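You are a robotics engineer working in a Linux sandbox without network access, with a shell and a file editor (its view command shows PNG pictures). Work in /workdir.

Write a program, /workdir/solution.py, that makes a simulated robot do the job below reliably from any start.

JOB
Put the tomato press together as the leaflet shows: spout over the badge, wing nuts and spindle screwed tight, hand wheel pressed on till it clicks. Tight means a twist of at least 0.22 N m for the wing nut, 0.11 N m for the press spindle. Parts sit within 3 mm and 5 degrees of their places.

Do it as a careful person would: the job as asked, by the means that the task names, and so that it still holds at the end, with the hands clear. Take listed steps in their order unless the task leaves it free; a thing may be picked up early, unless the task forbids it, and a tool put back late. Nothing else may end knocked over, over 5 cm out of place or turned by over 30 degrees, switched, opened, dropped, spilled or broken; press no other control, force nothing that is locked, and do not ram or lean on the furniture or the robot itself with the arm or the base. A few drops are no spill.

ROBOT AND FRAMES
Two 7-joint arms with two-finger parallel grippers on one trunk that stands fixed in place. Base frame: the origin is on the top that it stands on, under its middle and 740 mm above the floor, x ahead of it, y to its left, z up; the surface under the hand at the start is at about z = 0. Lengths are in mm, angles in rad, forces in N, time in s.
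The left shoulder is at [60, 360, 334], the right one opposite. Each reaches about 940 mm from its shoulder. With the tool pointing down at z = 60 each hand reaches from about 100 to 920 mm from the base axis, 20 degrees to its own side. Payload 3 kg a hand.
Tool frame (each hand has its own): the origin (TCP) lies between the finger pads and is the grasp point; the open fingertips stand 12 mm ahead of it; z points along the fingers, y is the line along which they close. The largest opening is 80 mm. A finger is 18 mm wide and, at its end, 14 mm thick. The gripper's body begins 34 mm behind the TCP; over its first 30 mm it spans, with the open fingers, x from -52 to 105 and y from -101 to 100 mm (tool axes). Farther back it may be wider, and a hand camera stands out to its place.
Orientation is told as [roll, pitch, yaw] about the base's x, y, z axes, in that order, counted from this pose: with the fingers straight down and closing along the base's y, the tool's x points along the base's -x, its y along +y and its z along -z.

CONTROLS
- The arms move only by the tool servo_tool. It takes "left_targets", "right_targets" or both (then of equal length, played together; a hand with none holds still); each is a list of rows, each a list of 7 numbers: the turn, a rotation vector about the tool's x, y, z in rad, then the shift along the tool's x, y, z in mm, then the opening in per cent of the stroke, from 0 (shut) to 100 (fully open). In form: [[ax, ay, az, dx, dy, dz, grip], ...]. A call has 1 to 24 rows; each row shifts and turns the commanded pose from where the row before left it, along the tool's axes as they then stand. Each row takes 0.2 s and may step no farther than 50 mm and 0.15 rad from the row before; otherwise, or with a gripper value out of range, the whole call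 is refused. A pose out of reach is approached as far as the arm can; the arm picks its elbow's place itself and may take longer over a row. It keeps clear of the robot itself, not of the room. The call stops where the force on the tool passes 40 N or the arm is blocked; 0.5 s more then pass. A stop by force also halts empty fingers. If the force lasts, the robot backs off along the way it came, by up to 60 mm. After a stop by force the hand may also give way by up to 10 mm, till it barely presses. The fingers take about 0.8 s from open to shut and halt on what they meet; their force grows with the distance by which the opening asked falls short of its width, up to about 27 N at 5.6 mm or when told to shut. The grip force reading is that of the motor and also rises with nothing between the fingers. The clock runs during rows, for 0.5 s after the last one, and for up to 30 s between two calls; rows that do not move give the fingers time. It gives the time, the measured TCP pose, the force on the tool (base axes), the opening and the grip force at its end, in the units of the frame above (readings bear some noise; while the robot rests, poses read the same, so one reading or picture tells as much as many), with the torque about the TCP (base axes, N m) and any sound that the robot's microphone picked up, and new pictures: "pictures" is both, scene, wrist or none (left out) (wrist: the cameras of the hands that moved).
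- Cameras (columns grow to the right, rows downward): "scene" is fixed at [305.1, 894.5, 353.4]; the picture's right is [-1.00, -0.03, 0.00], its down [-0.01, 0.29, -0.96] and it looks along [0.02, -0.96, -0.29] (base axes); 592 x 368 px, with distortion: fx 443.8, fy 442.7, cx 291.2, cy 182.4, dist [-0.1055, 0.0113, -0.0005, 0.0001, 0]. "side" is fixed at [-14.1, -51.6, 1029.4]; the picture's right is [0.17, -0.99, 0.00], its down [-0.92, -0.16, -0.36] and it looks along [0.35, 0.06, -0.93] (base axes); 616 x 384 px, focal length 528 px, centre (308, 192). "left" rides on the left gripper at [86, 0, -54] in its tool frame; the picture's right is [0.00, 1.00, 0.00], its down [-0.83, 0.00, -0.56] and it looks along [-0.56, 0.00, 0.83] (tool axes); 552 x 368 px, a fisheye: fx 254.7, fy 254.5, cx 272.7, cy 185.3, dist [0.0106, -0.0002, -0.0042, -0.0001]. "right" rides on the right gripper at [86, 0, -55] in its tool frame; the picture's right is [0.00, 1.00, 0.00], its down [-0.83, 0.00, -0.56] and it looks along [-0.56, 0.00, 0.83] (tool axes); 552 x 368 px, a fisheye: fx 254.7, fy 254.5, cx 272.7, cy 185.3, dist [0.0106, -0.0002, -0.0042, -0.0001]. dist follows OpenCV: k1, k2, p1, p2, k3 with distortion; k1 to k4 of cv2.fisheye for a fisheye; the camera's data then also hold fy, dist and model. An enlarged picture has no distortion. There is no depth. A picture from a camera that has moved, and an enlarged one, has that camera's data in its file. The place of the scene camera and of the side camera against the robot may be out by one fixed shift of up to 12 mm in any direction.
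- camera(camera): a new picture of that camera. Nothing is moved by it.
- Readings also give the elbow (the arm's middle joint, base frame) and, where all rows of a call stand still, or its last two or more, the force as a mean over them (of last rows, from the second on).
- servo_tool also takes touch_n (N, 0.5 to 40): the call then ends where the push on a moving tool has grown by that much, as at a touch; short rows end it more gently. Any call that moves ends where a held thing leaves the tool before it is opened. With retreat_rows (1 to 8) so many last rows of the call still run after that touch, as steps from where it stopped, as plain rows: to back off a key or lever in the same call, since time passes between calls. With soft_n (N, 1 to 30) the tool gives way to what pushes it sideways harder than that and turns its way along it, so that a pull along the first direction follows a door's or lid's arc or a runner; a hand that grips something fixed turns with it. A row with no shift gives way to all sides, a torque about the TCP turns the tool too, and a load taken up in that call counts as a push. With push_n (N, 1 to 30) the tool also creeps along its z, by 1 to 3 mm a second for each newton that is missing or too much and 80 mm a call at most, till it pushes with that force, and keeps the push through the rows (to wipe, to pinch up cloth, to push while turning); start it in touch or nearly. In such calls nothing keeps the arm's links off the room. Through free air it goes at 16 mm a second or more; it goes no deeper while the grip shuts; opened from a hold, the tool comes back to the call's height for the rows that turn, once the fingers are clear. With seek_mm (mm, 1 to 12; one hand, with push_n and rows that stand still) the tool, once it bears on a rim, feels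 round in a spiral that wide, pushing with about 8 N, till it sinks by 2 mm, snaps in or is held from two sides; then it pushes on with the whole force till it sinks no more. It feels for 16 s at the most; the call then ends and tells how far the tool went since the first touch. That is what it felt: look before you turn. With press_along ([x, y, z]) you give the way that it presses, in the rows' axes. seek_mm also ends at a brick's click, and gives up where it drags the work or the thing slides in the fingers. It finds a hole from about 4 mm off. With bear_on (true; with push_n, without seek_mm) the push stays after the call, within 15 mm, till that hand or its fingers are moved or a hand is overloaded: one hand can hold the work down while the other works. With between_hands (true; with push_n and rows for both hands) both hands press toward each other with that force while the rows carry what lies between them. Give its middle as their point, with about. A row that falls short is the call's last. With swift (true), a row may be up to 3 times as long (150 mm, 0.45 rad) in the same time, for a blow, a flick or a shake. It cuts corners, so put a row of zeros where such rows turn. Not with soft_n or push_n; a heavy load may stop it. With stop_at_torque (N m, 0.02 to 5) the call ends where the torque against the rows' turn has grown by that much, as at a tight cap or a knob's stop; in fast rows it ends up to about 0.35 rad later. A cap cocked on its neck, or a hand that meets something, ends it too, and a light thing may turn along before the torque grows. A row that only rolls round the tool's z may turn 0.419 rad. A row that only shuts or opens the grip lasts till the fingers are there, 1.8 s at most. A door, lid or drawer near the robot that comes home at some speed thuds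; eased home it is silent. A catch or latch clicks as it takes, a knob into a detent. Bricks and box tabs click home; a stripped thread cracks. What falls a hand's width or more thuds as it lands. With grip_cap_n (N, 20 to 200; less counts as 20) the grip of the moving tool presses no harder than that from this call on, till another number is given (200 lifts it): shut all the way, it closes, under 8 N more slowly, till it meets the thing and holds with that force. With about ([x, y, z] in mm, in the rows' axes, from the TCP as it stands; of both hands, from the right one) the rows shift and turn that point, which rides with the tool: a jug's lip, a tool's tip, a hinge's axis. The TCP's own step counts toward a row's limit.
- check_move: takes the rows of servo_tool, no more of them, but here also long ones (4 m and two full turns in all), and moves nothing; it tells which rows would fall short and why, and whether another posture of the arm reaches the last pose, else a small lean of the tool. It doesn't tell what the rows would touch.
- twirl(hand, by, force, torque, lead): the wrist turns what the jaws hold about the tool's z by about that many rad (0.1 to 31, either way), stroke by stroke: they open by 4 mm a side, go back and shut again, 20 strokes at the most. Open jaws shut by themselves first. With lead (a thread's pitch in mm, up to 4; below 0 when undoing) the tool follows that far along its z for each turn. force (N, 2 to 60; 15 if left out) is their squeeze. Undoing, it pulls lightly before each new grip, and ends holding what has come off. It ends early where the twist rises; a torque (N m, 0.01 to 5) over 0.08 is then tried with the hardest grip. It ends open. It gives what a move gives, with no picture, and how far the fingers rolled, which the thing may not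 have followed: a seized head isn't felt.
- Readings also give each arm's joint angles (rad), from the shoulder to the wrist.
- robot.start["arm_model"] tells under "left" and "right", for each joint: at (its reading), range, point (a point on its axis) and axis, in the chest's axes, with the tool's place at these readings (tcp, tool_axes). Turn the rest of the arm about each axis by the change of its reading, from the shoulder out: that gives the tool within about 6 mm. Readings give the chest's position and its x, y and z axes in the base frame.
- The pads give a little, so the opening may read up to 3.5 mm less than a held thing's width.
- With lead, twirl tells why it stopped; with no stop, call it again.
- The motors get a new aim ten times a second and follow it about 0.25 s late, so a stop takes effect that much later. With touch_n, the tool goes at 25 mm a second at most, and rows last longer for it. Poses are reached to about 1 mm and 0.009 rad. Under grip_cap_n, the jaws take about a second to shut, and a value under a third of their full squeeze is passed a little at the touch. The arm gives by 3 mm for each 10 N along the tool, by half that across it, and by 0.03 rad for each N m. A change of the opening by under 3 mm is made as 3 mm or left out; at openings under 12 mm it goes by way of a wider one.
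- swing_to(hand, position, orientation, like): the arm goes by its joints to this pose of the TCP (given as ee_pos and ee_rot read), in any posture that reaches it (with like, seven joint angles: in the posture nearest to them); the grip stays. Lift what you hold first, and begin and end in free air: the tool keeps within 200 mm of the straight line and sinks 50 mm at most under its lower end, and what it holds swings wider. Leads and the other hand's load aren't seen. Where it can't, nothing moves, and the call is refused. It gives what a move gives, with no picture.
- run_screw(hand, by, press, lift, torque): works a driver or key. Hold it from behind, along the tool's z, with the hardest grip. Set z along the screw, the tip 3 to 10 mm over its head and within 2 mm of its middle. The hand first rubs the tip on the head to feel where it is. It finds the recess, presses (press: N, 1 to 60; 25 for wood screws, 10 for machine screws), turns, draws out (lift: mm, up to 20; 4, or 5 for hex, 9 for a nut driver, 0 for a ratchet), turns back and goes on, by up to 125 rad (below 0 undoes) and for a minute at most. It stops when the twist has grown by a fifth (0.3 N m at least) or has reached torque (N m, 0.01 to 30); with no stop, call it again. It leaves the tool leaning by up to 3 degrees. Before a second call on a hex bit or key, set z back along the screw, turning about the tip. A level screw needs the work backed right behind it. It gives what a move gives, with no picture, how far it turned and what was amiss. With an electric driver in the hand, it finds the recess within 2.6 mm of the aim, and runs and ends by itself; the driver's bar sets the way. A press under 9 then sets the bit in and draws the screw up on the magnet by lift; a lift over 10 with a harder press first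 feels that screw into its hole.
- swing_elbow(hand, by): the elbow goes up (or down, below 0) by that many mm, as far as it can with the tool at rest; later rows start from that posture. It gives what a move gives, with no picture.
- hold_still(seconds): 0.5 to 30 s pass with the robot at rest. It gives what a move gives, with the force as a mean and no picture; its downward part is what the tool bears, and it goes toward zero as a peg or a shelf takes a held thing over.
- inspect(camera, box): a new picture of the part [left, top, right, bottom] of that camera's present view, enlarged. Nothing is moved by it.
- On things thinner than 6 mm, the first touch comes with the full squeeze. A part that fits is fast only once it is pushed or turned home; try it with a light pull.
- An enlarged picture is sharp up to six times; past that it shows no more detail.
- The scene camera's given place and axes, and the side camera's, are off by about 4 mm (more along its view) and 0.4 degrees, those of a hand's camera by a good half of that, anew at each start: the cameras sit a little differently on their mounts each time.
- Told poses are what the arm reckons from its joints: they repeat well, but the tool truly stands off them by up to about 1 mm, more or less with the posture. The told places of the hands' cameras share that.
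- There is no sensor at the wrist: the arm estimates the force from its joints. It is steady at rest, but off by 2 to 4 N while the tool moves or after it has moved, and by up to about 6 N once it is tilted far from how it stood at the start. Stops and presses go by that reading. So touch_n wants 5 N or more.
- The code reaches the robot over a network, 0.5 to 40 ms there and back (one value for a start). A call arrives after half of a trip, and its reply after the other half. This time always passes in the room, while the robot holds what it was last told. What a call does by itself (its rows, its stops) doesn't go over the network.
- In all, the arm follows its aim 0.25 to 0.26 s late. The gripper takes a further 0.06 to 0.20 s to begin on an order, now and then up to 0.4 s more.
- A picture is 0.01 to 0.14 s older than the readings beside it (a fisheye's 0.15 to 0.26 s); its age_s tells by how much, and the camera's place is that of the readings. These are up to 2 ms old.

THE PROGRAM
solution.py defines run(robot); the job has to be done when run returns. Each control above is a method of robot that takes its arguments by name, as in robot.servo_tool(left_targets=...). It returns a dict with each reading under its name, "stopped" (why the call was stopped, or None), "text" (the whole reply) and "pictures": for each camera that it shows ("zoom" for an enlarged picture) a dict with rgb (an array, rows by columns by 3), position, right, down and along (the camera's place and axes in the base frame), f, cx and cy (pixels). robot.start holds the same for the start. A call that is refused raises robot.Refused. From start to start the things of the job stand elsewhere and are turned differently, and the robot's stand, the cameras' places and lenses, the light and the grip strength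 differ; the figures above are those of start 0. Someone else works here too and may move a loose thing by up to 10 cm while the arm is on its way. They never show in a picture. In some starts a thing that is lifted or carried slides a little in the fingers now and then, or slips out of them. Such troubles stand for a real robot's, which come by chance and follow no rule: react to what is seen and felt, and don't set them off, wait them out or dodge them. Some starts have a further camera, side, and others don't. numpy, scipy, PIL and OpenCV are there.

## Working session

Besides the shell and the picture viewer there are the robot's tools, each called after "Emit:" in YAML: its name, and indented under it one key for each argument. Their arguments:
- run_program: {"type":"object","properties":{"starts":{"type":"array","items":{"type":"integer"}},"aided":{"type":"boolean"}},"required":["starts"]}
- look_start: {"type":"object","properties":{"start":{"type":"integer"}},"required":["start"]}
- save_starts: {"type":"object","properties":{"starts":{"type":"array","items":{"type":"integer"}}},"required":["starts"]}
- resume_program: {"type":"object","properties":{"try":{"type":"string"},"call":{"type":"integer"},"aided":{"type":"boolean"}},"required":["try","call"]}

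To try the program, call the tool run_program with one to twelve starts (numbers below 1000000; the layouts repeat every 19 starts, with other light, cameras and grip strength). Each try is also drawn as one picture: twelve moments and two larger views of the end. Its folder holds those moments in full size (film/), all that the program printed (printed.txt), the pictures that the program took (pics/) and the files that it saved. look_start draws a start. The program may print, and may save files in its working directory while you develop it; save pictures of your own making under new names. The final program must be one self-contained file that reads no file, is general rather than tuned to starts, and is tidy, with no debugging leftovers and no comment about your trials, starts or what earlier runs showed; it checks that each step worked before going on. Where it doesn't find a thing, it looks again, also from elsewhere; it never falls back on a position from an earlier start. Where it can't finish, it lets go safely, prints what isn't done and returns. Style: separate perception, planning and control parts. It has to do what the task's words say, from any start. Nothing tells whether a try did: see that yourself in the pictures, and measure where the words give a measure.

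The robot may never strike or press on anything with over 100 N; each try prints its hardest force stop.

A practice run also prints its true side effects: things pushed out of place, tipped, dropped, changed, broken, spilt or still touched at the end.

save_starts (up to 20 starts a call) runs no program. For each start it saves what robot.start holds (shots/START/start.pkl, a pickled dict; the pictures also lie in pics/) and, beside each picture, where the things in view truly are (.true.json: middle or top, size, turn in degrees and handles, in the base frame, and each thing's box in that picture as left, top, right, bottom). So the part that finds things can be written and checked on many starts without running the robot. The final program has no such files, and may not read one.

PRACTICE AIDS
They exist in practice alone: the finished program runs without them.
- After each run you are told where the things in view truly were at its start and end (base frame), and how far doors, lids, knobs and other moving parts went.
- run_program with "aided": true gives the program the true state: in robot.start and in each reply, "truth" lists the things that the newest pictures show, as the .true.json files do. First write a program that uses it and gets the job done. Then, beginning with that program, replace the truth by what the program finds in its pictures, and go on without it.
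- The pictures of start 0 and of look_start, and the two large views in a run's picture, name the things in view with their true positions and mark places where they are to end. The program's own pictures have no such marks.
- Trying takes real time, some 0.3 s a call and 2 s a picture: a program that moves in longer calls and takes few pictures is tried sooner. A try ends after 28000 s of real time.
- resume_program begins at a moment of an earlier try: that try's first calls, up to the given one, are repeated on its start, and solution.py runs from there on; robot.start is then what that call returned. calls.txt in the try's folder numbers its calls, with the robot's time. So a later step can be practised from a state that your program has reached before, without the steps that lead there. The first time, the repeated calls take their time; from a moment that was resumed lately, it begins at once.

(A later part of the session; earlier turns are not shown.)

```bash
cd /workdir && ls -la . src dev runs && wc -l src/*.py dev/*.py
```

```text
.:
total 128
drwxr-xr-x  9 agent agent  4096 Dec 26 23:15 .
drwxr-xr-x 22 root  root   4096 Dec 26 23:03 ..
-rw-r--r--  1 agent agent   262 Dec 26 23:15 build.py
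drwxr-xr-x  2 agent agent  4096 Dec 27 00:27 dev
-rw-r--r--  1 agent agent   729 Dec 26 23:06 mont.py
drwxr-xr-x  2 agent agent  4096 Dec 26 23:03 pics
drwxr-xr-x 35 agent agent  4096 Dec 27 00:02 runs
drwxr-xr-x 21 agent agent  4096 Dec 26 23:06 shots
-rw-r--r--  1 agent agent 73825 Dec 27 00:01 solution.py
drwxr-xr-x  2 agent agent  4096 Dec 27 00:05 src
drwxr-xr-x  3 agent agent  4096 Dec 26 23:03 start0
-rw-r--r--  1 agent agent   516 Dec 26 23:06 tab.py
drwxr-xr-x  2 agent agent  4096 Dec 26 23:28 v

dev:
total 212
drwxr-xr-x 2 agent agent  4096 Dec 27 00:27 .
drwxr-xr-x 9 agent agent  4096 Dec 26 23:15 ..
-rw-r--r-- 1 agent agent  2920 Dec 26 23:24 aid.py
-rw-r--r-- 1 agent agent   766 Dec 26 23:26 c1.py
-rw-r--r-- 1 agent agent   641 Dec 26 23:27 c2.py
-rw-r--r-- 1 agent agent  1018 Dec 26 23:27 c3.py
-rw-r--r-- 1 agent agent  2193 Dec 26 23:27 c4.py
-rw-r--r-- 1 agent agent   284 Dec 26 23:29 c5.py
-rw-r--r-- 1 agent agent   295 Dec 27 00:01 f1.py
-rw-r--r-- 1 agent agent  1710 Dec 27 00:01 fake.py
-rw-r--r-- 1 agent agent  3233 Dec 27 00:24 found21.pkl
-rw-r--r-- 1 agent agent  3233 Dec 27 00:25 found23.pkl
-rw-r--r-- 1 agent agent  3233 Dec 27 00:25 found25.pkl
-rw-r--r-- 1 agent agent  3233 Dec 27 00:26 found26.pkl
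-rw-r--r-- 1 agent agent  3233 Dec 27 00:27 found28.pkl
-rw-r--r-- 1 agent agent  3233 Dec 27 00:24 found30.pkl
-rw-r--r-- 1 agent agent  3233 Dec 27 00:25 found32.pkl
-rw-r--r-- 1 agent agent  3233 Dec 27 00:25 found33.pkl
-rw-r--r-- 1 agent agent  3233 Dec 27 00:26 found35.pkl
-rw-r--r-- 1 agent agent  3233 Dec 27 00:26 found36.pkl
-rw-r--r-- 1 agent agent  2475 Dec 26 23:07 lib0.py
-rw-r--r-- 1 agent agent  1522 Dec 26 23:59 log.py
-rw-r--r-- 1 agent agent  1300 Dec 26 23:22 m1.py
-rw-r--r-- 1 agent agent  1831 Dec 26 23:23 m2.py
-rw-r--r-- 1 agent agent  1436 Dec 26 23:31 m3.py
-rw-r--r-- 1 agent agent  1421 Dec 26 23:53 m4.py
-rw-r--r-- 1 agent agent   644 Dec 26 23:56 m5.py
-rw-r--r-- 1 agent agent  1513 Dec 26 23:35 p1.py
-rwxr-xr-x 1 agent agent   226 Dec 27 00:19 par.sh
-rw-r--r-- 1 agent agent 30239 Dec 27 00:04 poses.pkl
-rw-r--r-- 1 agent agent  1164 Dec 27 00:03 s1.py
-rw-r--r-- 1 agent agent  1485 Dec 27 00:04 s2.py
-rw-r--r-- 1 agent agent  1433 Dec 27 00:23 s3.py
-rw-r--r-- 1 agent agent   452 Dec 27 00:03 sv.py
-rw-r--r-- 1 agent agent  1143 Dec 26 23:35 truth.py
-rw-r--r-- 1 agent agent  2225 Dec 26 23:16 util.py
-rw-r--r-- 1 agent agent  3548 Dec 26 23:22 vis.py
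-rw-r--r-- 1 agent agent  1020 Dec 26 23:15 x1.py
-rw-r--r-- 1 agent agent   425 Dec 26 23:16 x2.py
-rw-r--r-- 1 agent agent  1513 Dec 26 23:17 x3.py
-rw-r--r-- 1 agent agent   783 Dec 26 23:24 x4.py
-rw-r--r-- 1 agent agent   577 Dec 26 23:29 x5.py
-rw-r--r-- 1 agent agent   994 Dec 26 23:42 y1.py
-rw-r--r-- 1 agent agent   708 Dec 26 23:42 y2.py
-rw-r--r-- 1 agent agent  1468 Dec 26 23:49 y3.py
-rw-r--r-- 1 agent agent  1644 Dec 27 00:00 y4.py

runs:
total 140
drwxr-xr-x 35 agent agent 4096 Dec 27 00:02 .
drwxr-xr-x  9 agent agent 4096 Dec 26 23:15 ..
drwxr-xr-x  4 agent agent 4096 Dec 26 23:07 002_start0
drwxr-xr-x  4 agent agent 4096 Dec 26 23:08 003_start0
drwxr-xr-x  4 agent agent 4096 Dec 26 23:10 004_start0
drwxr-xr-x  4 agent agent 4096 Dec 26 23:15 005_start0
drwxr-xr-x  4 agent agent 4096 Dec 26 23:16 006_start0
drwxr-xr-x  4 agent agent 4096 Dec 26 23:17 007_start0
drwxr-xr-x  4 agent agent 4096 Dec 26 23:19 008_start0
drwxr-xr-x  4 agent agent 4096 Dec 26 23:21 009_start0
drwxr-xr-x  4 agent agent 4096 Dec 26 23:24 010_start4
drwxr-xr-x  4 agent agent 4096 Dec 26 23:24 010_start7
drwxr-xr-x  4 agent agent 4096 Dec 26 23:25 011_start4
drwxr-xr-x  4 agent agent 4096 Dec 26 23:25 011_start7
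drwxr-xr-x  4 agent agent 4096 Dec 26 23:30 012_start15
drwxr-xr-x  4 agent agent 4096 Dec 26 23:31 012_start9
drwxr-xr-x  4 agent agent 4096 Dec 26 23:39 013_start0
drwxr-xr-x  4 agent agent 4096 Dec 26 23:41 014_start0
drwxr-xr-x  4 agent agent 4096 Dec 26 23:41 015_start0
drwxr-xr-x  4 agent agent 4096 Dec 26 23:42 016_start0
drwxr-xr-x  4 agent agent 4096 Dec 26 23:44 017_start0
drwxr-xr-x  4 agent agent 4096 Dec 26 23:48 017_start8
drwxr-xr-x  4 agent agent 4096 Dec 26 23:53 018_start8
drwxr-xr-x  4 agent agent 4096 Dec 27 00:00 019_start21
drwxr-xr-x  4 agent agent 4096 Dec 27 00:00 019_start28
drwxr-xr-x  4 agent agent 4096 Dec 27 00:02 020_start21
drwxr-xr-x  4 agent agent 4096 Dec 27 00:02 020_start23
drwxr-xr-x  4 agent agent 4096 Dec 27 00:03 020_start25
drwxr-xr-x  4 agent agent 4096 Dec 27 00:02 020_start26
drwxr-xr-x  4 agent agent 4096 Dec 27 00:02 020_start28
drwxr-xr-x  4 agent agent 4096 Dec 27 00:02 020_start30
drwxr-xr-x  4 agent agent 4096 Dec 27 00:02 020_start32
drwxr-xr-x  4 agent agent 4096 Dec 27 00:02 020_start33
drwxr-xr-x  4 agent agent 4096 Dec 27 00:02 020_start35
drwxr-xr-x  4 agent agent 4096 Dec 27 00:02 020_start36

src:
total 112
drwxr-xr-x 2 agent agent  4096 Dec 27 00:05 .
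drwxr-xr-x 9 agent agent  4096 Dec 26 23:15 ..
-rw-r--r-- 1 agent agent  8658 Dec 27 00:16 a_geometry.py
-rw-r--r-- 1 agent agent  4957 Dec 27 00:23 b_parts.py
-rw-r--r-- 1 agent agent  7210 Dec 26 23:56 c_robot.py
-rw-r--r-- 1 agent agent 11500 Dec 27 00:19 d_vision.py
-rw-r--r-- 1 agent agent  2198 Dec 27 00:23 e_ascene.py
-rw-r--r-- 1 agent agent 15306 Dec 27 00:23 e_bsearch.py
-rw-r--r-- 1 agent agent 12726 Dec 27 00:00 e_planning.py
-rw-r--r-- 1 agent agent 11607 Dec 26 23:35 e_zgrasps.py
-rw-r--r-- 1 agent agent  7584 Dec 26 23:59 f_control.py
-rw-r--r-- 1 agent agent  8096 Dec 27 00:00 g_skills.py
   231 src/a_geometry.py
   104 src/b_parts.py
   150 src/c_robot.py
   224 src/d_vision.py
    52 src/e_ascene.py
   294 src/e_bsearch.py
   245 src/e_planning.py
   255 src/e_zgrasps.py
   148 src/f_control.py
   166 src/g_skills.py
    52 dev/aid.py
    16 dev/c1.py
    11 dev/c2.py
    18 dev/c3.py
    38 dev/c4.py
     5 dev/c5.py
     6 dev/f1.py
    28 dev/fake.py
    49 dev/lib0.py
    32 dev/log.py
    17 dev/m1.py
    24 dev/m2.py
    24 dev/m3.py
    27 dev/m4.py
    12 dev/m5.py
    23 dev/p1.py
    18 dev/s1.py
    26 dev/s2.py
    26 dev/s3.py
     8 dev/sv.py
    17 dev/truth.py
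    47 dev/util.py
    56 dev/vis.py
    10 dev/x1.py
     6 dev/x2.py
    25 dev/x3.py
    14 dev/x4.py
    12 dev/x5.py
    18 dev/y1.py
    13 dev/y2.py
    23 dev/y3.py
    26 dev/y4.py
  2596 total
```

```bash
cd /workdir && cat src/a_geometry.py src/b_parts.py
```

```text
import functools
import itertools
import math
from typing import NamedTuple

import cv2
import numpy as np
from scipy.spatial.transform import Rotation


# ======================================================================================
# Geometry: rigid transforms (4 x 4 matrices, mm) and simple solids
# ======================================================================================

UP = np.array([0.0, 0.0, 1.0])


def shift(x=0.0, y=0.0, z=0.0):
    pose = np.eye(4)
    pose[:3, 3] = x, y, z
    return pose


def turn(vector):
    pose = np.eye(4)
    pose[:3, :3] = cv2.Rodrigues(np.asarray(vector, float))[0]
    return pose


def rot_x(angle):
    return turn([angle, 0.0, 0.0])


def rot_y(angle):
    return turn([0.0, angle, 0.0])


def rot_z(angle):
    return turn([0.0, 0.0, angle])


def inverse(pose):
    result = np.eye(4)
    result[:3, :3] = pose[:3, :3].T
    result[:3, 3] = -pose[:3, :3].T @ pose[:3, 3]
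    return result


def apply(pose, points):
    return np.asarray(points, float) @ pose[:3, :3].T + pose[:3, 3]


def moved(pose, offset):
    """The pose shifted along the base axes."""
    return shift(*offset) @ pose


def placed(pose, position):
    """The same orientation at another position."""
    return moved(pose, np.asarray(position, float) - pose[:3, 3])


def unit(vectors):
    vectors = np.asarray(vectors, float)
    return vectors / np.maximum(np.linalg.norm(vectors, axis=-1, keepdims=True), 1e-9)


def rotation_vector(pose):
    return Rotation.from_matrix(pose[:3, :3]).as_rotvec()


def turn_between(start, end):
    """The shortest turn that takes one direction into another."""
    axis = np.cross(start, end)
    if np.linalg.norm(axis) < 1e-9:
        return np.eye(4) if np.dot(start, end) > 0 else rot_x(math.pi)
    return turn(unit(axis) * math.atan2(np.linalg.norm(axis), np.dot(start, end)))


def tilt_of(pose):
    return math.acos(np.clip(pose[2, 2], -1.0, 1.0))


def yaw_of(pose):
    return math.atan2(pose[1, 0], pose[0, 0])


def wrap(angle, period=2 * math.pi):
    return (angle + period / 2) % period - period / 2


def circle_of(count):
    return np.arange(count) * 2 * math.pi / count


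def spaced(start, end, step):
    """Points from start to end, both included, at most one step apart."""
    length = np.linalg.norm(np.subtract(end, start))
    return np.linspace(start, end, int(math.ceil(length / step)) + 1)


def blend(start, end, share):
    """The pose that lies a share of the straight way from start to end."""
    part_turn = turn(rotation_vector(inverse(start) @ end) * share)
    return placed(start @ part_turn, start[:3, 3] + share * (end[:3, 3] - start[:3, 3]))


class Round:
    """A solid of revolution about z. Its outer and inner profiles list (radius, height), going up."""

    def __init__(self, outer, inner=(), frame=None):
        self.outer, self.inner = np.array(outer, float), np.array(inner, float).reshape(-1, 2)
        self.frame = np.eye(4) if frame is None else frame

    def contains(self, points, inset):
        r, z = np.hypot(points[..., 0], points[..., 1]), points[..., 2]
        inside = r < np.interp(z, self.outer[:, 1], self.outer[:, 0], left=-np.inf, right=-np.inf) - inset
        if len(self.inner):
            inside &= r > np.interp(z, self.inner[:, 1], self.inner[:, 0], left=-np.inf, right=-np.inf) + inset
        return inside

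    def surface(self, step):
        low, high = self.outer[[0, -1], 1]
        ends = [(np.interp(z, self.inner[:, 1], self.inner[:, 0], left=0, right=0) if len(self.inner) else 0, z)
                for z in (low, high)]
        profile = [ends[0], *self.outer, ends[1]]
        points = []
        for r, z in np.concatenate([spaced(a, b, step)[:-1] for a, b in zip(profile, profile[1:])] + [ends[1:]]):
            angles = circle_of(max(1, int(math.ceil(2 * math.pi * r / step))))
            points.append(np.c_[r * np.cos(angles), r * np.sin(angles), np.full(len(angles), z)])
        return np.concatenate(points)

    def edges(self, eye, step):
        """Points and tangents of the rims and of the outlines as seen from the eye."""
        points, tangents = [], []
        for r, z in np.r_[self.outer, self.inner]:
            angles = circle_of(max(8, int(2 * math.pi * r / step)))
            c, s, zero = np.cos(angles), np.sin(angles), np.zeros(len(angles))
            points.append(np.c_[r * c, r * s, zero + z])
            tangents.append(np.c_[-s, c, zero])
        reach = math.hypot(eye[0], eye[1])
        for (r0, z0), (r1, z1) in zip(self.outer, self.outer[1:]):
            level_radius = r0 + (r1 - r0) * (eye[2] - z0) / max(z1 - z0, 1e-6)
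            for side in (-1, 1) if reach > abs(level_radius) and z1 - z0 > step else ():
                angle = math.atan2(eye[1], eye[0]) + side * math.acos(level_radius / reach)
                line = spaced(*[[r * math.cos(angle), r * math.sin(angle), z] for r, z in ((r0, z0), (r1, z1))], step)
                points.append((line[1:] + line[:-1]) / 2)
                tangents.append(np.tile(unit(line[1] - line[0]), (len(line) - 1, 1)))
        return np.concatenate(points), np.concatenate(tangents)


def cylinder(radius, low, high, bore=0.0, frame=None):
    return Round([(radius, low), (radius, high)], [(bore, low), (bore, high)] if bore else (), frame)


class Prism:
    """A convex polygon (counter-clockwise) drawn out along z."""

    def __init__(self, outline, low, high, frame=None):
        self.outline, self.low, self.high = np.array(outline, float), low, high
        self.frame = np.eye(4) if frame is None else frame
        self.sides = list(zip(self.outline, np.roll(self.outline, -1, axis=0)))
        self.normals = unit([[b[1] - a[1], a[0] - b[0]] for a, b in self.sides])
        self.offsets = (self.normals * self.outline).sum(1)

    def contains(self, points, inset):
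        z = points[..., 2]
        within = (points[..., :2] @ self.normals.T < self.offsets - inset).all(-1)
        return within & (z > self.low + inset) & (z < self.high - inset)

    def surface(self, step):
        border = np.concatenate([spaced(a, b, step)[:-1] for a, b in self.sides])
        points = [np.c_[border, np.full(len(border), z)] for z in spaced(self.low, self.high, step)]
        axes = [spaced(a, b, step) for a, b in zip(self.outline.min(0), self.outline.max(0))]
        grid = np.stack(np.meshgrid(*axes), -1).reshape(-1, 2)
        grid = grid[(grid @ self.normals.T < self.offsets - 0.1).all(-1)]
        points += [np.c_[grid, np.full(len(grid), z)] for z in (self.low, self.high)]
        return np.concatenate(points)

    def edges(self, eye, step):
        lines = [([*a, z], [*b, z]) for a, b in self.sides for z in (self.low, self.high)]
        lines += [([*a, self.low], [*a, self.high]) for a in self.outline]
        points, tangents = [], []
        for a, b in lines:
            line = spaced(a, b, step)
            points.append((line[1:] + line[:-1]) / 2)
            tangents.append(np.tile(unit(line[1] - line[0]), (len(line) - 1, 1)))
        return np.concatenate(points), np.concatenate(tangents)


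def box(x0, x1, y0, y1, low, high, frame=None):
    return Prism([(x0, y0), (x1, y0), (x1, y1), (x0, y1)], low, high, frame)


def profile_xz(outline, half_width):
    """A prism whose outline is given in the x-z plane."""
    return Prism(outline, -half_width, half_width, rot_x(math.pi / 2))


class Shape:
    """A union of solids."""

    def __init__(self, *solids):
        self.solids = solids
        self._surfaces = {}
        points = self.surface(6.0)
        self.low, self.high = points.min(0), points.max(0)
        self.middle = (self.low + self.high) / 2
        self.reach = np.linalg.norm(points - self.middle, axis=1).max()

    def surface(self, step):
        if step not in self._surfaces:
            self._surfaces[step] = np.concatenate([apply(s.frame, s.surface(step)) for s in self.solids])
        return self._surfaces[step]

    def contains(self, points, inset=0.0):
        near = ((points > self.low - 1) & (points < self.high + 1)).all(-1)
        chosen = points[near]
        inside = np.zeros(len(chosen), bool)
        for solid in self.solids:
            inside |= solid.contains(apply(inverse(solid.frame), chosen), inset)
        near[near] = inside
        return near

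    def edges(self, eye, step):
        points, tangents = [], []
        for solid in self.solids:
            p, t = solid.edges(apply(inverse(solid.frame), eye), step)
            points.append(apply(solid.frame, p))
            tangents.append(t @ solid.frame[:3, :3].T)
        return np.concatenate(points), np.concatenate(tangents)


# ======================================================================================
# The parts of the press. Each has its origin at the middle of its underside, z up.
# ======================================================================================

COLUMN_X = 82.0
BOARD_TOP, BASE_TOP, WASHER_PEG_TOP = 8.0, 18.0, 16.0
TUBE, SLEEVE_PEGS, WASHER_PEGS = shift(20, -12), (shift(20, 100), shift(20, 45)), (shift(-70, 105), shift(-70, 55))
WING = [(6.5, 3), (14, 4.7), (20.6, 12), (20.3, 17.5), (18, 20.5), (13, 20.4), (6.5, 10.5)]

SPOUT = cylinder(5, 59, 84, frame=shift(z=9) @ rot_x(math.pi / 2))
BADGE = box(-36, 36, -70, -67, 3, 15)
SPINDLE_TUBE = cylinder(9.4, BOARD_TOP, 42, bore=6.8, frame=TUBE)

SHAPES = {
    "base": Shape(
        box(-99, 99, -67, 67, 1, 17), BADGE,
        *[Round([(3.85, 17), (4, 153.6), (2.9, 156)], frame=shift(x)) for x in (-COLUMN_X, COLUMN_X)],
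        *[Round([(5.3, 18), (5.3, 22), (2, 28)], frame=shift(x, y)) for x in (-46.7, 46.7) for y in (-46.7, 46.7)]),
    "basin": Shape(
        Round([(60, 0), (60, 26)], [(57.5, 4), (57.5, 26)]), Round([(5, 4), (5, 12.7), (3.7, 14)]), SPOUT),
    "disc": Shape(
        Round([(43.5, 0.3), (43.5, 7), (11.8, 7), (11.8, 22)], [(6, 0), (6, 22)]),
        Round([(41.4, 8)], [(39.2, 8)])),
    "drum": Shape(cylinder(48, 0, 66, bore=45.3)),
    "plate": Shape(Round([(43.5, 0), (43.5, 6), (11.9, 6), (11.9, 56), (4, 56), (4, 62.8), (2.8, 64)])),
    "button": Shape(Round([(12, 0.2), (12, 8.8), (12, 13), (11, 14)], [(5.3, 0), (4.7, 0.8), (4.7, 9)])),
    "sleeve": Shape(Round([(10, 0), (10, 110)], [(5.6, 0), (4.5, 1), (4.5, 109), (5.6, 110)])),
    "crossbar": Shape(box(-100, 100, -16, 16, 0, 16), Round([(13.9, 16), (13.9, 24)], [(6.6, 16), (6.6, 23), (7.6, 24)]),
                      *[Round([(4.8, 16)], frame=shift(x)) for x in (-COLUMN_X, COLUMN_X)]),
    "washer": Shape(cylinder(10.9, 0, 3, bore=5)),
    "nut": Shape(Round([(8, 0.3), (8, 10.8)], [(5.2, 0), (4.3, 0.9), (4.3, 10.1), (5.2, 11)]),
                 *[Prism(WING, -2, 2, rot_z(a) @ rot_x(math.pi / 2)) for a in (0, math.pi)]),
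    "spindle": Shape(Round([(3.8, 0), (6, 2.4), (6, 32), (11.8, 32), (11.8, 53.6), (5, 54), (5, 64), (4.2, 65)])),
    "wheel": Shape(Round([(12.7, 0), (12.7, 15.2), (28, 15.2), (28, 25.1)], [(5.2, 0), (5.2, 10)])),
    "drying board": Shape(box(-138, 138, -148, 148, 0, BOARD_TOP)),
    "peg board": Shape(
        box(-119, 119, -129, 129, 0, BOARD_TOP), SPINDLE_TUBE,
        *[cylinder(3.5, BOARD_TOP, 40, frame=peg) for peg in SLEEVE_PEGS],
        *[Round([(7, BOARD_TOP), (7, WASHER_PEG_TOP), (3.1, WASHER_PEG_TOP), (3.1, 20)], frame=peg) for peg in WASHER_PEGS]),
    "leaflet": Shape(Prism([(-97, 0), (97, 0), (97, 268), (48, 268)], -210, 210, rot_x(math.pi / 2))),
}


class Body:
    """A part at a pose."""

    def __init__(self, kind, pose):
        self.kind, self.shape, self.pose = kind, SHAPES[kind], pose
        self.seat = None    # its pose on the base, once it is built in

    @property
    def middle(self):
        return apply(self.pose, self.shape.middle)

    def surface(self, step):
        return apply(self.pose, self.shape.surface(step))

    def covers(self, points):
        """Which points lie over or under the body, if it stands upright."""
        local = apply(inverse(self.pose), points)[..., :2]
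        return ((local > self.shape.low[:2]) & (local < self.shape.high[:2])).all(-1)


class Fit(NamedTuple):
    """How a part goes onto another one."""

    kind: str
    mate: str
    seat: tuple      # its place in the mate's frame
    entry: float     # how far above its seat it first meets anything
    fixing: str = "rests"
    drop: float = 0.0    # how far above its seat it may be let go


COLUMNS = (COLUMN_X, -COLUMN_X)
LEAFLET_STEPS = [
    Fit("basin", "base", (0, 0, 18), 8),
    Fit("disc", "basin", (0, 0, 4), 10),
    Fit("drum", "disc", (0, 0, 0), 7),
    Fit("plate", "drum", (0, 0, 22), 44),
    Fit("button", "plate", (0, 0, 56), 8, drop=4),
    *[Fit("sleeve", "base", (x, 0, 18), 138, drop=8) for x in COLUMNS],
    Fit("crossbar", "base", (0, 0, 128), 28),
    *[Fit("washer", "base", (x, 0, 144), 12, drop=5) for x in COLUMNS],
    *[Fit("nut", "base", (x, 0, 147), 9, "screwed") for x in COLUMNS],
    Fit("spindle", "crossbar", (0, 0, -8), 32, "screwed"),
    Fit("wheel", "spindle", (0, 0, 54), 11, "pressed"),
]


def look_alikes(kind, pose, count=24):
    """The poses at which a part of this kind fills the same space."""
    if kind in ("base", "basin"):
        return [pose]
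    if kind in ("crossbar", "nut"):
        return [pose, pose @ rot_z(math.pi)]
    poses = [pose]
    if kind in ("sleeve", "washer", "drum") and pose[2, 2] < 0.5:
        poses.append(pose @ shift(z=SHAPES[kind].high[2]) @ rot_x(math.pi))
    if tilt_of(pose) > 0.1:
        poses = [p @ rot_z(math.atan2(p[2, 1], p[2, 0])) for p in poses]
    return [p @ rot_z(a) for p in poses for a in circle_of(count)]
```

```bash
cd /workdir && cat src/c_robot.py src/d_vision.py src/e_ascene.py
```

```text
# ======================================================================================
# Robot model: arm kinematics and the space that arm and hand take up
# ======================================================================================

SIDES = ("left", "right")
TOOL_DOWN = np.diag([-1.0, 1.0, -1.0, 1.0])
FULL_GAP = 80.0
FINGER_TIP = 12.0
CAMERA_MOUNT = shift(86.0, 0.0, -54.0) @ rot_y(-0.5986) @ rot_z(math.pi / 2)

HAND = Shape(
    profile_xz([(-21, -34), (-32, -100), (32, -100), (21, -34)], 104),
    box(-36, 36, -104, 104, -150, -100),
    box(-52, -25, -25, 25, -98, -56),
    cylinder(47, -150, -100),
    box(-16, 16, -16, 16, -30, 1, CAMERA_MOUNT),
    profile_xz([(28, -104), (90, -76), (84, -64), (28, -88)], 7),
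)
FINGER = Shape(
    box(-9, 9, 0, 14, -8, FINGER_TIP),
    Prism([(2, -8), (15, -34), (27, -34), (14, -8)], -10.5, 10.5,
          np.array([[0.0, 0, 1, 0], [1, 0, 0, 0], [0, 1, 0, 0], [0, 0, 0, 1]])),
)
PALM = box(-24, 24, -70, 70, -36, -32).surface(5.0)


def finger_frames(gap):
    return [shift(y=gap / 2), rot_z(math.pi) @ shift(y=gap / 2)]


def pose_from_reading(position, angles):
    pose = shift(*position)
    pose[:3, :3] = Rotation.from_euler("xyz", angles).as_matrix()
    return pose @ TOOL_DOWN


def angles_of(pose):
    return Rotation.from_matrix((pose @ TOOL_DOWN)[:3, :3]).as_euler("xyz")


class Kinematics:
    """One seven-joint arm. Joint vectors are in the convention of the readings."""

    LINKS = [(0, 0, 0), (0, 0, -1), (0, 316, 1), (82.5, 0, 1), (-82.5, 384, -1), (0, 0, 1), (88, 0, 1)]
    TOOL_LENGTH = 207.0
    BALL_RADIUS = 62.0
    # Balls that cover the links: (frame, x, y, z); frame 7 is the tool's.
    BALLS = np.array([
        (1, 0, 0, -65), (1, 0, 0, 65), (1, 0, -80, 0), (1, 0, -160, 0),
        (2, 0, 0, -80), (2, 40, 25, -35), (3, 0, 0, -52), (3, 0, 0, 52), (3, -45, 45, 25),
        (4, 0, 0, -270), (4, 0, 15, -200), (4, 0, 50, -130), (4, 0, 62, -60), (4, 0, 68, 0),
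        (5, 0, 0, 0), (5, 88, 18, 0), (7, 0, 0, -150),
    ], float)
    HAND_BALLS = np.array([(0, y, z) for y in (-72, -25, 25, 72) for z in (-66, -115)]
                          + [(85, 0, -70), (0, -28, -12), (0, 28, -12)], float)
    HAND_BALL_RADIUS = 38.0

    def __init__(self, side, start):
        model = start["arm_model"][side]
        self.side = side
        self.shoulder = np.array(model["point"][0]) + start["chest position"]
        self.limits = np.array(model["range"])
        mirror = -1.0 if side == "left" else 1.0
        self.signs = np.array([mirror, 1, mirror, -1, mirror, -1, mirror])
        self.offsets = np.array([0, 0, 0, 0, 0, math.pi, mirror * math.pi / 4])
        self.stroke_start = self.limits[6].mean() - mirror * math.pi / 2
        self.shunned = []    # postures that the robot has refused
        self.owners = self.BALLS[:, 0].astype(int)
        self.centres = self.BALLS[:, 1:].copy()
        self.centres[np.isin(self.owners, (2, 4)), 1] *= mirror
        self.centres[self.owners == 3, 2] *= mirror
        self.flange = shift(z=self.TOOL_LENGTH) @ rot_z(math.pi - mirror * math.pi / 4)

    def frames(self, joints):
        """The seven joint frames and the tool's, for n joint vectors: n x 8 x 4 x 4."""
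        angles = np.atleast_2d(joints) * self.signs + self.offsets
        frame, frames = shift(*self.shoulder), []
        for (a, d, quarter), angle in zip(self.LINKS, angles.T):
            spin = np.tile(np.eye(4), (len(angle), 1, 1))
            spin[:, 0, 0] = spin[:, 1, 1] = np.cos(angle)
            spin[:, 1, 0], spin[:, 0, 1] = np.sin(angle), -np.sin(angle)
            frame = frame @ (shift(x=a) @ rot_x(quarter * math.pi / 2) @ shift(z=d)) @ spin
            frames.append(frame)
        return np.stack(frames + [frame @ self.flange], 1)

    def tool(self, joints):
        return self.frames(joints)[0, 7]

    def balls(self, frames):
        """Centres of the arm's balls and of the hand's."""
        owner = frames[:, self.owners]
        arm = np.einsum("nkij,kj->nki", owner[..., :3, :3], self.centres) + owner[..., :3, 3]
        hand = self.HAND_BALLS @ frames[:, 7, :3, :3].transpose(0, 2, 1) + frames[:, 7, None, :3, 3]
        return arm, hand

    def slack(self, joints):
        """How far the joint nearest to its limit is from it."""
        return np.minimum(joints - self.limits[:, 0], self.limits[:, 1] - joints).min(-1)

    def postures(self, poses, samples=81):
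        """All postures for the tool poses, sampled over the last joint: (pose index, joints)."""
        wrist_frames = np.asarray(poses) @ inverse(self.flange)
        index = np.repeat(np.arange(len(wrist_frames)), samples)
        q7 = np.tile(np.linspace(-2.8, 2.8, samples), len(wrist_frames))
        frame = wrist_frames[index]
        x6 = frame[:, :3, 0] * np.cos(q7)[:, None] - frame[:, :3, 1] * np.sin(q7)[:, None]
        y6 = -frame[:, :3, 2]
        span = frame[:, :3, 3] - 88 * x6 - self.shoulder
        a, b = 316 * 384 - 82.5 ** 2, -82.5 * 700
        with np.errstate(invalid="ignore"):
            cosine = ((span ** 2).sum(1) - 2 * 82.5 ** 2 - 316 ** 2 - 384 ** 2) / 2 / math.hypot(a, b)
            q4 = math.atan2(b, a) - np.arccos(cosine)
            c4, s4 = np.cos(q4)[:, None], np.sin(q4)[:, None]
            across, along = 82.5 * c4 + 316 * s4 - 82.5, 316 * c4 - 82.5 * s4 + 384
            u, v = (span * x6).sum(1), (span * y6).sum(1)
            spread = np.arccos(along[:, 0] / np.hypot(u, v))
        found = []
        for branch in (-1, 1):
            q6 = (np.arctan2(u, v) + branch * spread) % (2 * math.pi)
            c6, s6 = np.cos(q6)[:, None], np.sin(q6)[:, None]
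            z5, x5 = s6 * x6 + c6 * y6, c6 * x6 - s6 * y6
            x4 = (span - along * z5) / across
            q5 = np.arctan2((x4 * np.cross(x6, y6)).sum(1), (x4 * x5).sum(1))
            x3, z3 = c4 * x4 - s4 * z5, s4 * x4 + c4 * z5
            for lean in (-1, 1):
                q2 = lean * np.arccos(np.clip(z3[:, 2], -1, 1))
                q1 = np.arctan2(lean * z3[:, 1], lean * z3[:, 0])
                c1, s1 = np.cos(q1), np.sin(q1)
                q3 = np.arctan2(x3[:, 1] * c1 - x3[:, 0] * s1,
                                (x3[:, 0] * c1 + x3[:, 1] * s1) * np.cos(q2) - x3[:, 2] * np.sin(q2))
                found.append(np.stack([q1, q2, q3, q4, q5, q6, q7], 1))
        joints = (np.concatenate(found) - self.offsets) * self.signs
        valid = self.slack(joints) > 0.03
        return np.tile(index, 4)[valid], joints[valid]

    def follow(self, joints, pose):
        """The posture for the pose that is reached from the given one with least motion."""
        joints = np.array(joints, float)
        for _ in range(12):
            frames = self.frames(joints)[0]
            tool = frames[7]
            error = np.r_[(pose[:3, 3] - tool[:3, 3]) / 300, rotation_vector(pose @ inverse(tool))]
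            if np.abs(error).max() < 3e-4:
                return joints
            axes = frames[:7, :3, 2] * self.signs[:, None]
            jacobian = np.c_[np.cross(axes, tool[:3, 3] - frames[:7, :3, 3]) / 300, axes].T
            joints += jacobian.T @ np.linalg.solve(jacobian @ jacobian.T + 1e-4 * np.eye(6), error)
        return None


# ======================================================================================
# Perception I: pictures, and fitting a part's edges to them
# ======================================================================================

def camera_pose(picture):
    axes = np.column_stack([picture["right"], picture["down"], picture["along"]])
    pose = shift(*picture["position"])
    pose[:3, :3] = Rotation.from_matrix(axes).as_matrix()
    return pose


def look_up(image, pixels):
    """Bilinear samples of an image; zero outside it."""
    flat = pixels.reshape(-1, 2).astype(np.float32)
    padded = np.pad(flat, ((0, -len(flat) % 512 + 512), (0, 0))).reshape(-1, 512, 2)
    values = cv2.remap(image, padded, None, cv2.INTER_LINEAR)
    return values.reshape(-1, *image.shape[2:])[:len(flat)].reshape(*pixels.shape[:-1], *image.shape[2:])


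class View:
    """A picture without distortion, with its camera and the things known to block its sight."""

    def __init__(self, rgb, pose, focal, centre, blockers=()):
        self.rgb, self.pose, self.focal, self.centre = rgb, pose, focal, np.array(centre, float)
        self.blockers = list(blockers)
        self.size = np.array(rgb.shape[1::-1])
        smooth = cv2.GaussianBlur(rgb.astype(np.float32), (0, 0), 1.0)
        gx, gy = (cv2.Sobel(smooth, cv2.CV_32F, *order, scale=1 / 8) for order in ((1, 0), (0, 1)))
        tensor = np.stack([(gx * gx).mean(2), (gx * gy).mean(2), (gy * gy).mean(2)], -1)
        grain = np.percentile(np.sqrt(tensor[::3, ::3, 0] + tensor[::3, ::3, 2]), 40)
        brightness = cv2.GaussianBlur(smooth.mean(2), (0, 0), 4.0)
        self.tensor = tensor / ((0.012 * brightness + 1.5 * grain + 0.05) ** 2)[..., None]
        self.chroma = -np.diff(np.log(smooth + 4), axis=2)    # red against green, green against blue
        self.wood = np.zeros(2)                               # the chroma of the table in this camera

    @property
    def eye(self):
        return self.pose[:3, 3]

    def project(self, points):
        local = (points - self.eye) @ self.pose[:3, :3]
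        return local[..., :2] / np.maximum(local[..., 2:], 1.0) * self.focal + self.centre

    def rays(self, pixels):
        flat = (np.asarray(pixels, float) - self.centre) / self.focal
        return unit(np.concatenate([flat, np.ones_like(flat[..., :1])], -1) @ self.pose[:3, :3].T)

    def shows(self, points, border=3):
        pixels = self.project(points)
        return ((pixels > border) & (pixels < self.size - 1 - border)).all(-1)

    def pixel_size(self, point):
        return np.linalg.norm(point - self.eye) / self.focal

    def edge_strength(self, pixels, direction):
        """0 to 1: how clearly an edge runs through each pixel in the given direction."""
        return directed_strength(look_up(self.tensor, pixels), direction[..., 0], direction[..., 1])

    def layers(self):
        """The strength of edges in eight directions."""
        return [(255 * directed_strength(self.tensor, math.cos(a), math.sin(a)) ** 2).astype(np.uint8)
                for a in circle_of(8) / 2]

    def edge_maps(self, tolerance):
        """For each direction: how much an edge within the tolerance (in pixels) stands out against
        edges of other directions. Also gives the scale of the maps."""
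        block, width = max(1, int(tolerance / 1.5)), 2 * int(round(0.8 * tolerance)) + 1
        grown = [cv2.dilate(layer, np.ones((width, width), np.uint8))[::block, ::block] for layer in self.layers]
        maps = np.array([cv2.GaussianBlur(g.astype(np.float32), (0, 0), 0.6 * tolerance / block) for g in grown])
        return (maps - 0.8 * maps.mean(0)) / 255, 1 / block

    def tint(self, name, points):
        """0 to 1: how clearly the picture has the named colour where the points show."""
        red, yellow = np.moveaxis(look_up(self.chroma, self.project(points)) - self.wood, -1, 0)
        excess = {"red": red - 0.12, "brass": yellow - 0.13 - np.abs(red + 0.03), "grey": np.minimum(-0.1 - red, -yellow)}
        return np.clip(excess[name] / 0.1, 0, 1)


def directed_strength(tensor, c, s):
    xx, xy, yy = np.moveaxis(tensor, -1, 0)
    along = np.maximum(xx * c * c + 2 * xy * c * s + yy * s * s, 0)
    excess = np.maximum(np.sqrt(np.maximum(xx + yy - along, 0)) - 1.5 * np.sqrt(along), 0)
    return excess / (excess + 1.0)


def hidden_by(shape, pose, points, eye):
    """Which points the shape at this pose hides from the eye."""
    to_local = inverse(pose)
    points, eye = apply(to_local, points), apply(to_local, eye)
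    directions = unit(eye - points)
    with np.errstate(divide="ignore", invalid="ignore"):
        bounds = (np.stack([shape.low - 0.5, shape.high + 0.5])[:, None] - points) / directions
    first = np.maximum(bounds.min(0).max(1), 0.8)
    last = np.minimum(bounds.max(0).min(1), np.linalg.norm(eye - points, axis=1))
    hidden = last > first
    if hidden.any():
        count = int(np.clip((last - first)[hidden].max() / 1.5, 6, 70))
        depths = first[hidden, None] + (last - first)[hidden, None] * np.linspace(0, 1, count) ** 1.4
        samples = points[hidden, None] + depths[..., None] * directions[hidden, None]
        hidden[hidden] = shape.contains(samples, 0.15).any(1)
    return hidden


def visible_edges(shape, pose, view, others=()):
    """Points and tangents, in the shape's frame, of the edges that the view should show."""
    field = view.pixel_size(apply(pose, shape.middle)) * view.size[0]
    step = float(np.clip(min(shape.reach / 16, field / 70), 1.0, 6.0))
    points, tangents = shape.edges(apply(inverse(pose), view.eye), step)
    world = apply(pose, points)
    seen = view.shows(world)
    seen &= np.abs((unit(world - view.eye) * (tangents @ pose[:3, :3].T)).sum(1)) < 0.95
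    for blocker, place in [(shape, pose), *view.blockers, *others]:
        seen[seen] = ~hidden_by(blocker, place, world[seen], view.eye)
    return points[seen], tangents[seen]


def match_edges(view, points, tangents, spread):
    """For each edge point: the normal across the line of sight, how far off the picture's edge
    lies along it (mm), and how sure that is."""
    normals = unit(np.cross(tangents, points - view.eye))
    pixel = view.pixel_size(points.mean(0))
    spread = max(spread, 1.2 * pixel)
    step = max(0.7 * pixel, spread / 8)
    offsets = np.arange(-int(2.5 * spread / step) - 1, int(2.5 * spread / step) + 2) * step
    direction = unit(view.project(points + 0.2 * tangents) - view.project(points))
    profile = view.edge_strength(view.project(points[:, None] + offsets[:, None] * normals[:, None]),
                                 direction[:, None])
    before, here, after = profile[:, :-2], profile[:, 1:-1], profile[:, 2:]
    peak = offsets[1:-1] + step * np.clip((after - before) / np.maximum(4 * here - 2 * before - 2 * after, 1e-6), -0.5, 0.5)
    weight = ((here > before) & (here >= after)) * here ** 3 * np.exp(-0.5 * (peak / spread) ** 2)
    total = weight.sum(1)
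    return normals, (weight * peak).sum(1) / (total + 1e-9), total / (total + 0.08)


def edge_equations(view, pose, edges, spread, pivot):
    """Normal equations for a small turn about the pivot and a shift that align the edges."""
    if len(edges[0]) < 4:
        return np.zeros((6, 6)), np.zeros(6)
    points = apply(pose, edges[0])
    normals, offsets, weights = match_edges(view, points, edges[1] @ pose[:3, :3].T, spread)
    rows = np.c_[np.cross(points - pivot, normals), normals]
    weights = weights / (0.3 * spread + view.pixel_size(pivot)) ** 2 / 4
    return (rows.T * weights) @ rows, (rows.T * weights) @ offsets


def nudged(pose, twist, pivot):
    return shift(*(pivot + twist[3:])) @ turn(twist[:3]) @ shift(*-pivot) @ pose


FREE = (0.5, 0.5, 0.5, 30.0, 30.0, 30.0)
LEVEL = (1e-4, 1e-4, 0.5, 30.0, 30.0, 30.0)


def fit_pose(shape, pose, views, spreads=(3.0, 1.5, 0.7, 0.35), doubt=FREE, others=()):
    """The pose near the given one at which the shape's edges lie on those of the pictures.
    doubt: how far the pose may be off, as turns about and shifts along the base axes."""
    prior, total = np.diag(1 / np.square(doubt)), np.zeros(6)
    for spread in spreads:
        edges = [visible_edges(shape, pose, view, others) for view in views]
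        for _ in range(5):
            pivot = apply(pose, shape.middle)
            matrix, vector = prior.copy(), -prior @ total
            for view, seen in zip(views, edges):
                a, b = edge_equations(view, pose, seen, spread, pivot)
                matrix, vector = matrix + a, vector + b
            twist = 1.3 * np.linalg.solve(matrix, vector)
            pose, total = nudged(pose, twist, pivot), total + twist
            if np.linalg.norm(twist[3:]) + shape.reach * np.linalg.norm(twist[:3]) < 0.04 * spread:
                break
    return pose


def confirmed_edges(shape, pose, views, others=(), tolerance=0.5):
    """0 to 1 for each of the shape's visible edge points: how well the pictures confirm it."""
    values = [np.zeros(0)]
    for view in views:
        points, tangents = visible_edges(shape, pose, view, others)
        if len(points) >= 4:
            values.append(match_edges(view, apply(pose, points), tangents @ pose[:3, :3].T, tolerance)[2])
    return np.concatenate(values)


def edge_support(shape, pose, views, others=(), tolerance=0.5):
    """0 to 1: the share of the shape's visible edges that the pictures confirm."""
    values = confirmed_edges(shape, pose, views, others, tolerance)
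    return float(values.sum() / (len(values) + 4))


# Straight edges of a finger pad, in the finger's frame.
PAD_EDGES = np.array([
    [(8.8, 2.5, -5.3), (8.8, 8.5, -5.3)], [(-8.8, 2.0, -5.3), (-8.8, 8.5, -5.3)],
    [(8.8, 9.39, -4.3), (8.8, 9.39, 7.0)], [(6.8, 8.24, -5.3), (-7.8, 8.24, -5.3)],
    [(7.1, 2.0, 11.18), (7.1, 9.0, 11.18)], [(-8.8, 0.0, -4.8), (-8.8, 0.0, -0.3)]])


def pad_edges(gap, side):
    points = np.linspace(PAD_EDGES[:, 0], PAD_EDGES[:, 1], 8, axis=1).reshape(-1, 3) + [0, gap / 2, 0]
    tangents = np.repeat(unit(PAD_EDGES[:, 1] - PAD_EDGES[:, 0]), 8, axis=0)
    return points * [1, side, 1], tangents * [1, side, 1]


def true_mount(shots):
    """Where the camera sits on the hand, from pictures of the pads: (view in the tool frame, pad edges).
    Returns the correction to the told camera pose, and how well the pads fit."""
    told = shots[0][0].pose
    grid = np.stack(np.meshgrid(spaced(-7.5, 7.5, 0.3), spaced(-7.5, 7.5, 0.3), spaced(-12, 12, 1.0)), -1).reshape(-1, 3)
    offsets, score = grid @ told[:3, :3].T, 0.0
    for view, (points, tangents) in shots:
        direction = unit(view.project(points + tangents) - view.project(points))[::2]
        score = score + view.edge_strength(view.project(points[::2] + offsets[:, None]), direction).sum(1)
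    pads, total = shift(*offsets[np.argmax(score)]), np.zeros(6)
    prior = np.diag([1 / 0.002 ** 2] * 3 + [0.0] * 3)
    for spread in np.repeat((0.4, 0.25, 0.15, 0.1), 6):
        matrix, vector = prior + 0.01 * np.eye(6), -prior @ total
        for view, edges in shots:
            a, b = edge_equations(view, pads, edges, spread, np.zeros(3))
            matrix, vector = matrix + 4 * a, vector + 4 * b
        twist = np.linalg.solve(matrix, vector)
        pads, total = nudged(pads, twist, np.zeros(3)), total + twist
    support = np.mean([match_edges(view, apply(pads, p), t, 0.1)[2].mean() for view, (p, t) in shots])
    return inverse(told) @ inverse(pads) @ told, support


class Scene:
    """What is known about the table."""

    def __init__(self):
        self.loose, self.built, self.boards, self.others = [], [], [], []
        self.walls = (690.0, -530.0)

    def bodies(self, without=()):
        return [b for b in self.loose + self.built + self.boards + self.others if b not in without]

    def blockers(self, without=()):
        return [(b.shape, b.pose) for b in self.loose + self.built if b not in without]

    def part(self, kind):
        return next(b for b in self.built if b.kind == kind)

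    def build(self, body):
        """From now on the body is a part of the press."""
        self.loose.remove(body)
        body.seat = inverse(self.built[0].pose) @ body.pose
        self.built.append(body)

    def shift_press(self, change):
        for body in self.built:
            body.pose = change @ body.pose

    def flats(self):
        """The level tops on which things may lie: (body, height of its top)."""
        tops = {"base": BASE_TOP, "crossbar": 16.0, "drying board": BOARD_TOP, "peg board": BOARD_TOP}
        return [(b, b.pose[2, 3] + tops[b.kind]) for b in self.boards + self.built if b.kind in tops]

    def ground(self, points):
        """The height of the top that lies under each point."""
        heights = np.zeros(len(points))
        for body, top in self.flats():
            heights[body.covers(points) & (points[:, 2] > top - 20)] = top
        return heights

    def resting_places(self, places):
        """Those of the places at which a thing could lie, each at the height of what it would lie on."""
        keep = (places[:, 0] < self.walls[0]) & (places[:, 1] > self.walls[1])
        places = places[keep]
        found = [places + self.ground(places + 20 * UP)[:, None] * UP]
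        found += [places[body.covers(places)] + top * UP for body, top in self.flats() if top > 50]
        for peg in self.pegs(WASHER_PEGS):
            found.append(places[np.linalg.norm(places[:, :2] - peg[:2, 3], axis=1) < 12] + WASHER_PEG_TOP * UP)
        return np.concatenate(found)

    def pegs(self, frames):
        return [board.pose @ frame for board in self.boards if board.kind == "peg board" for frame in frames]
```

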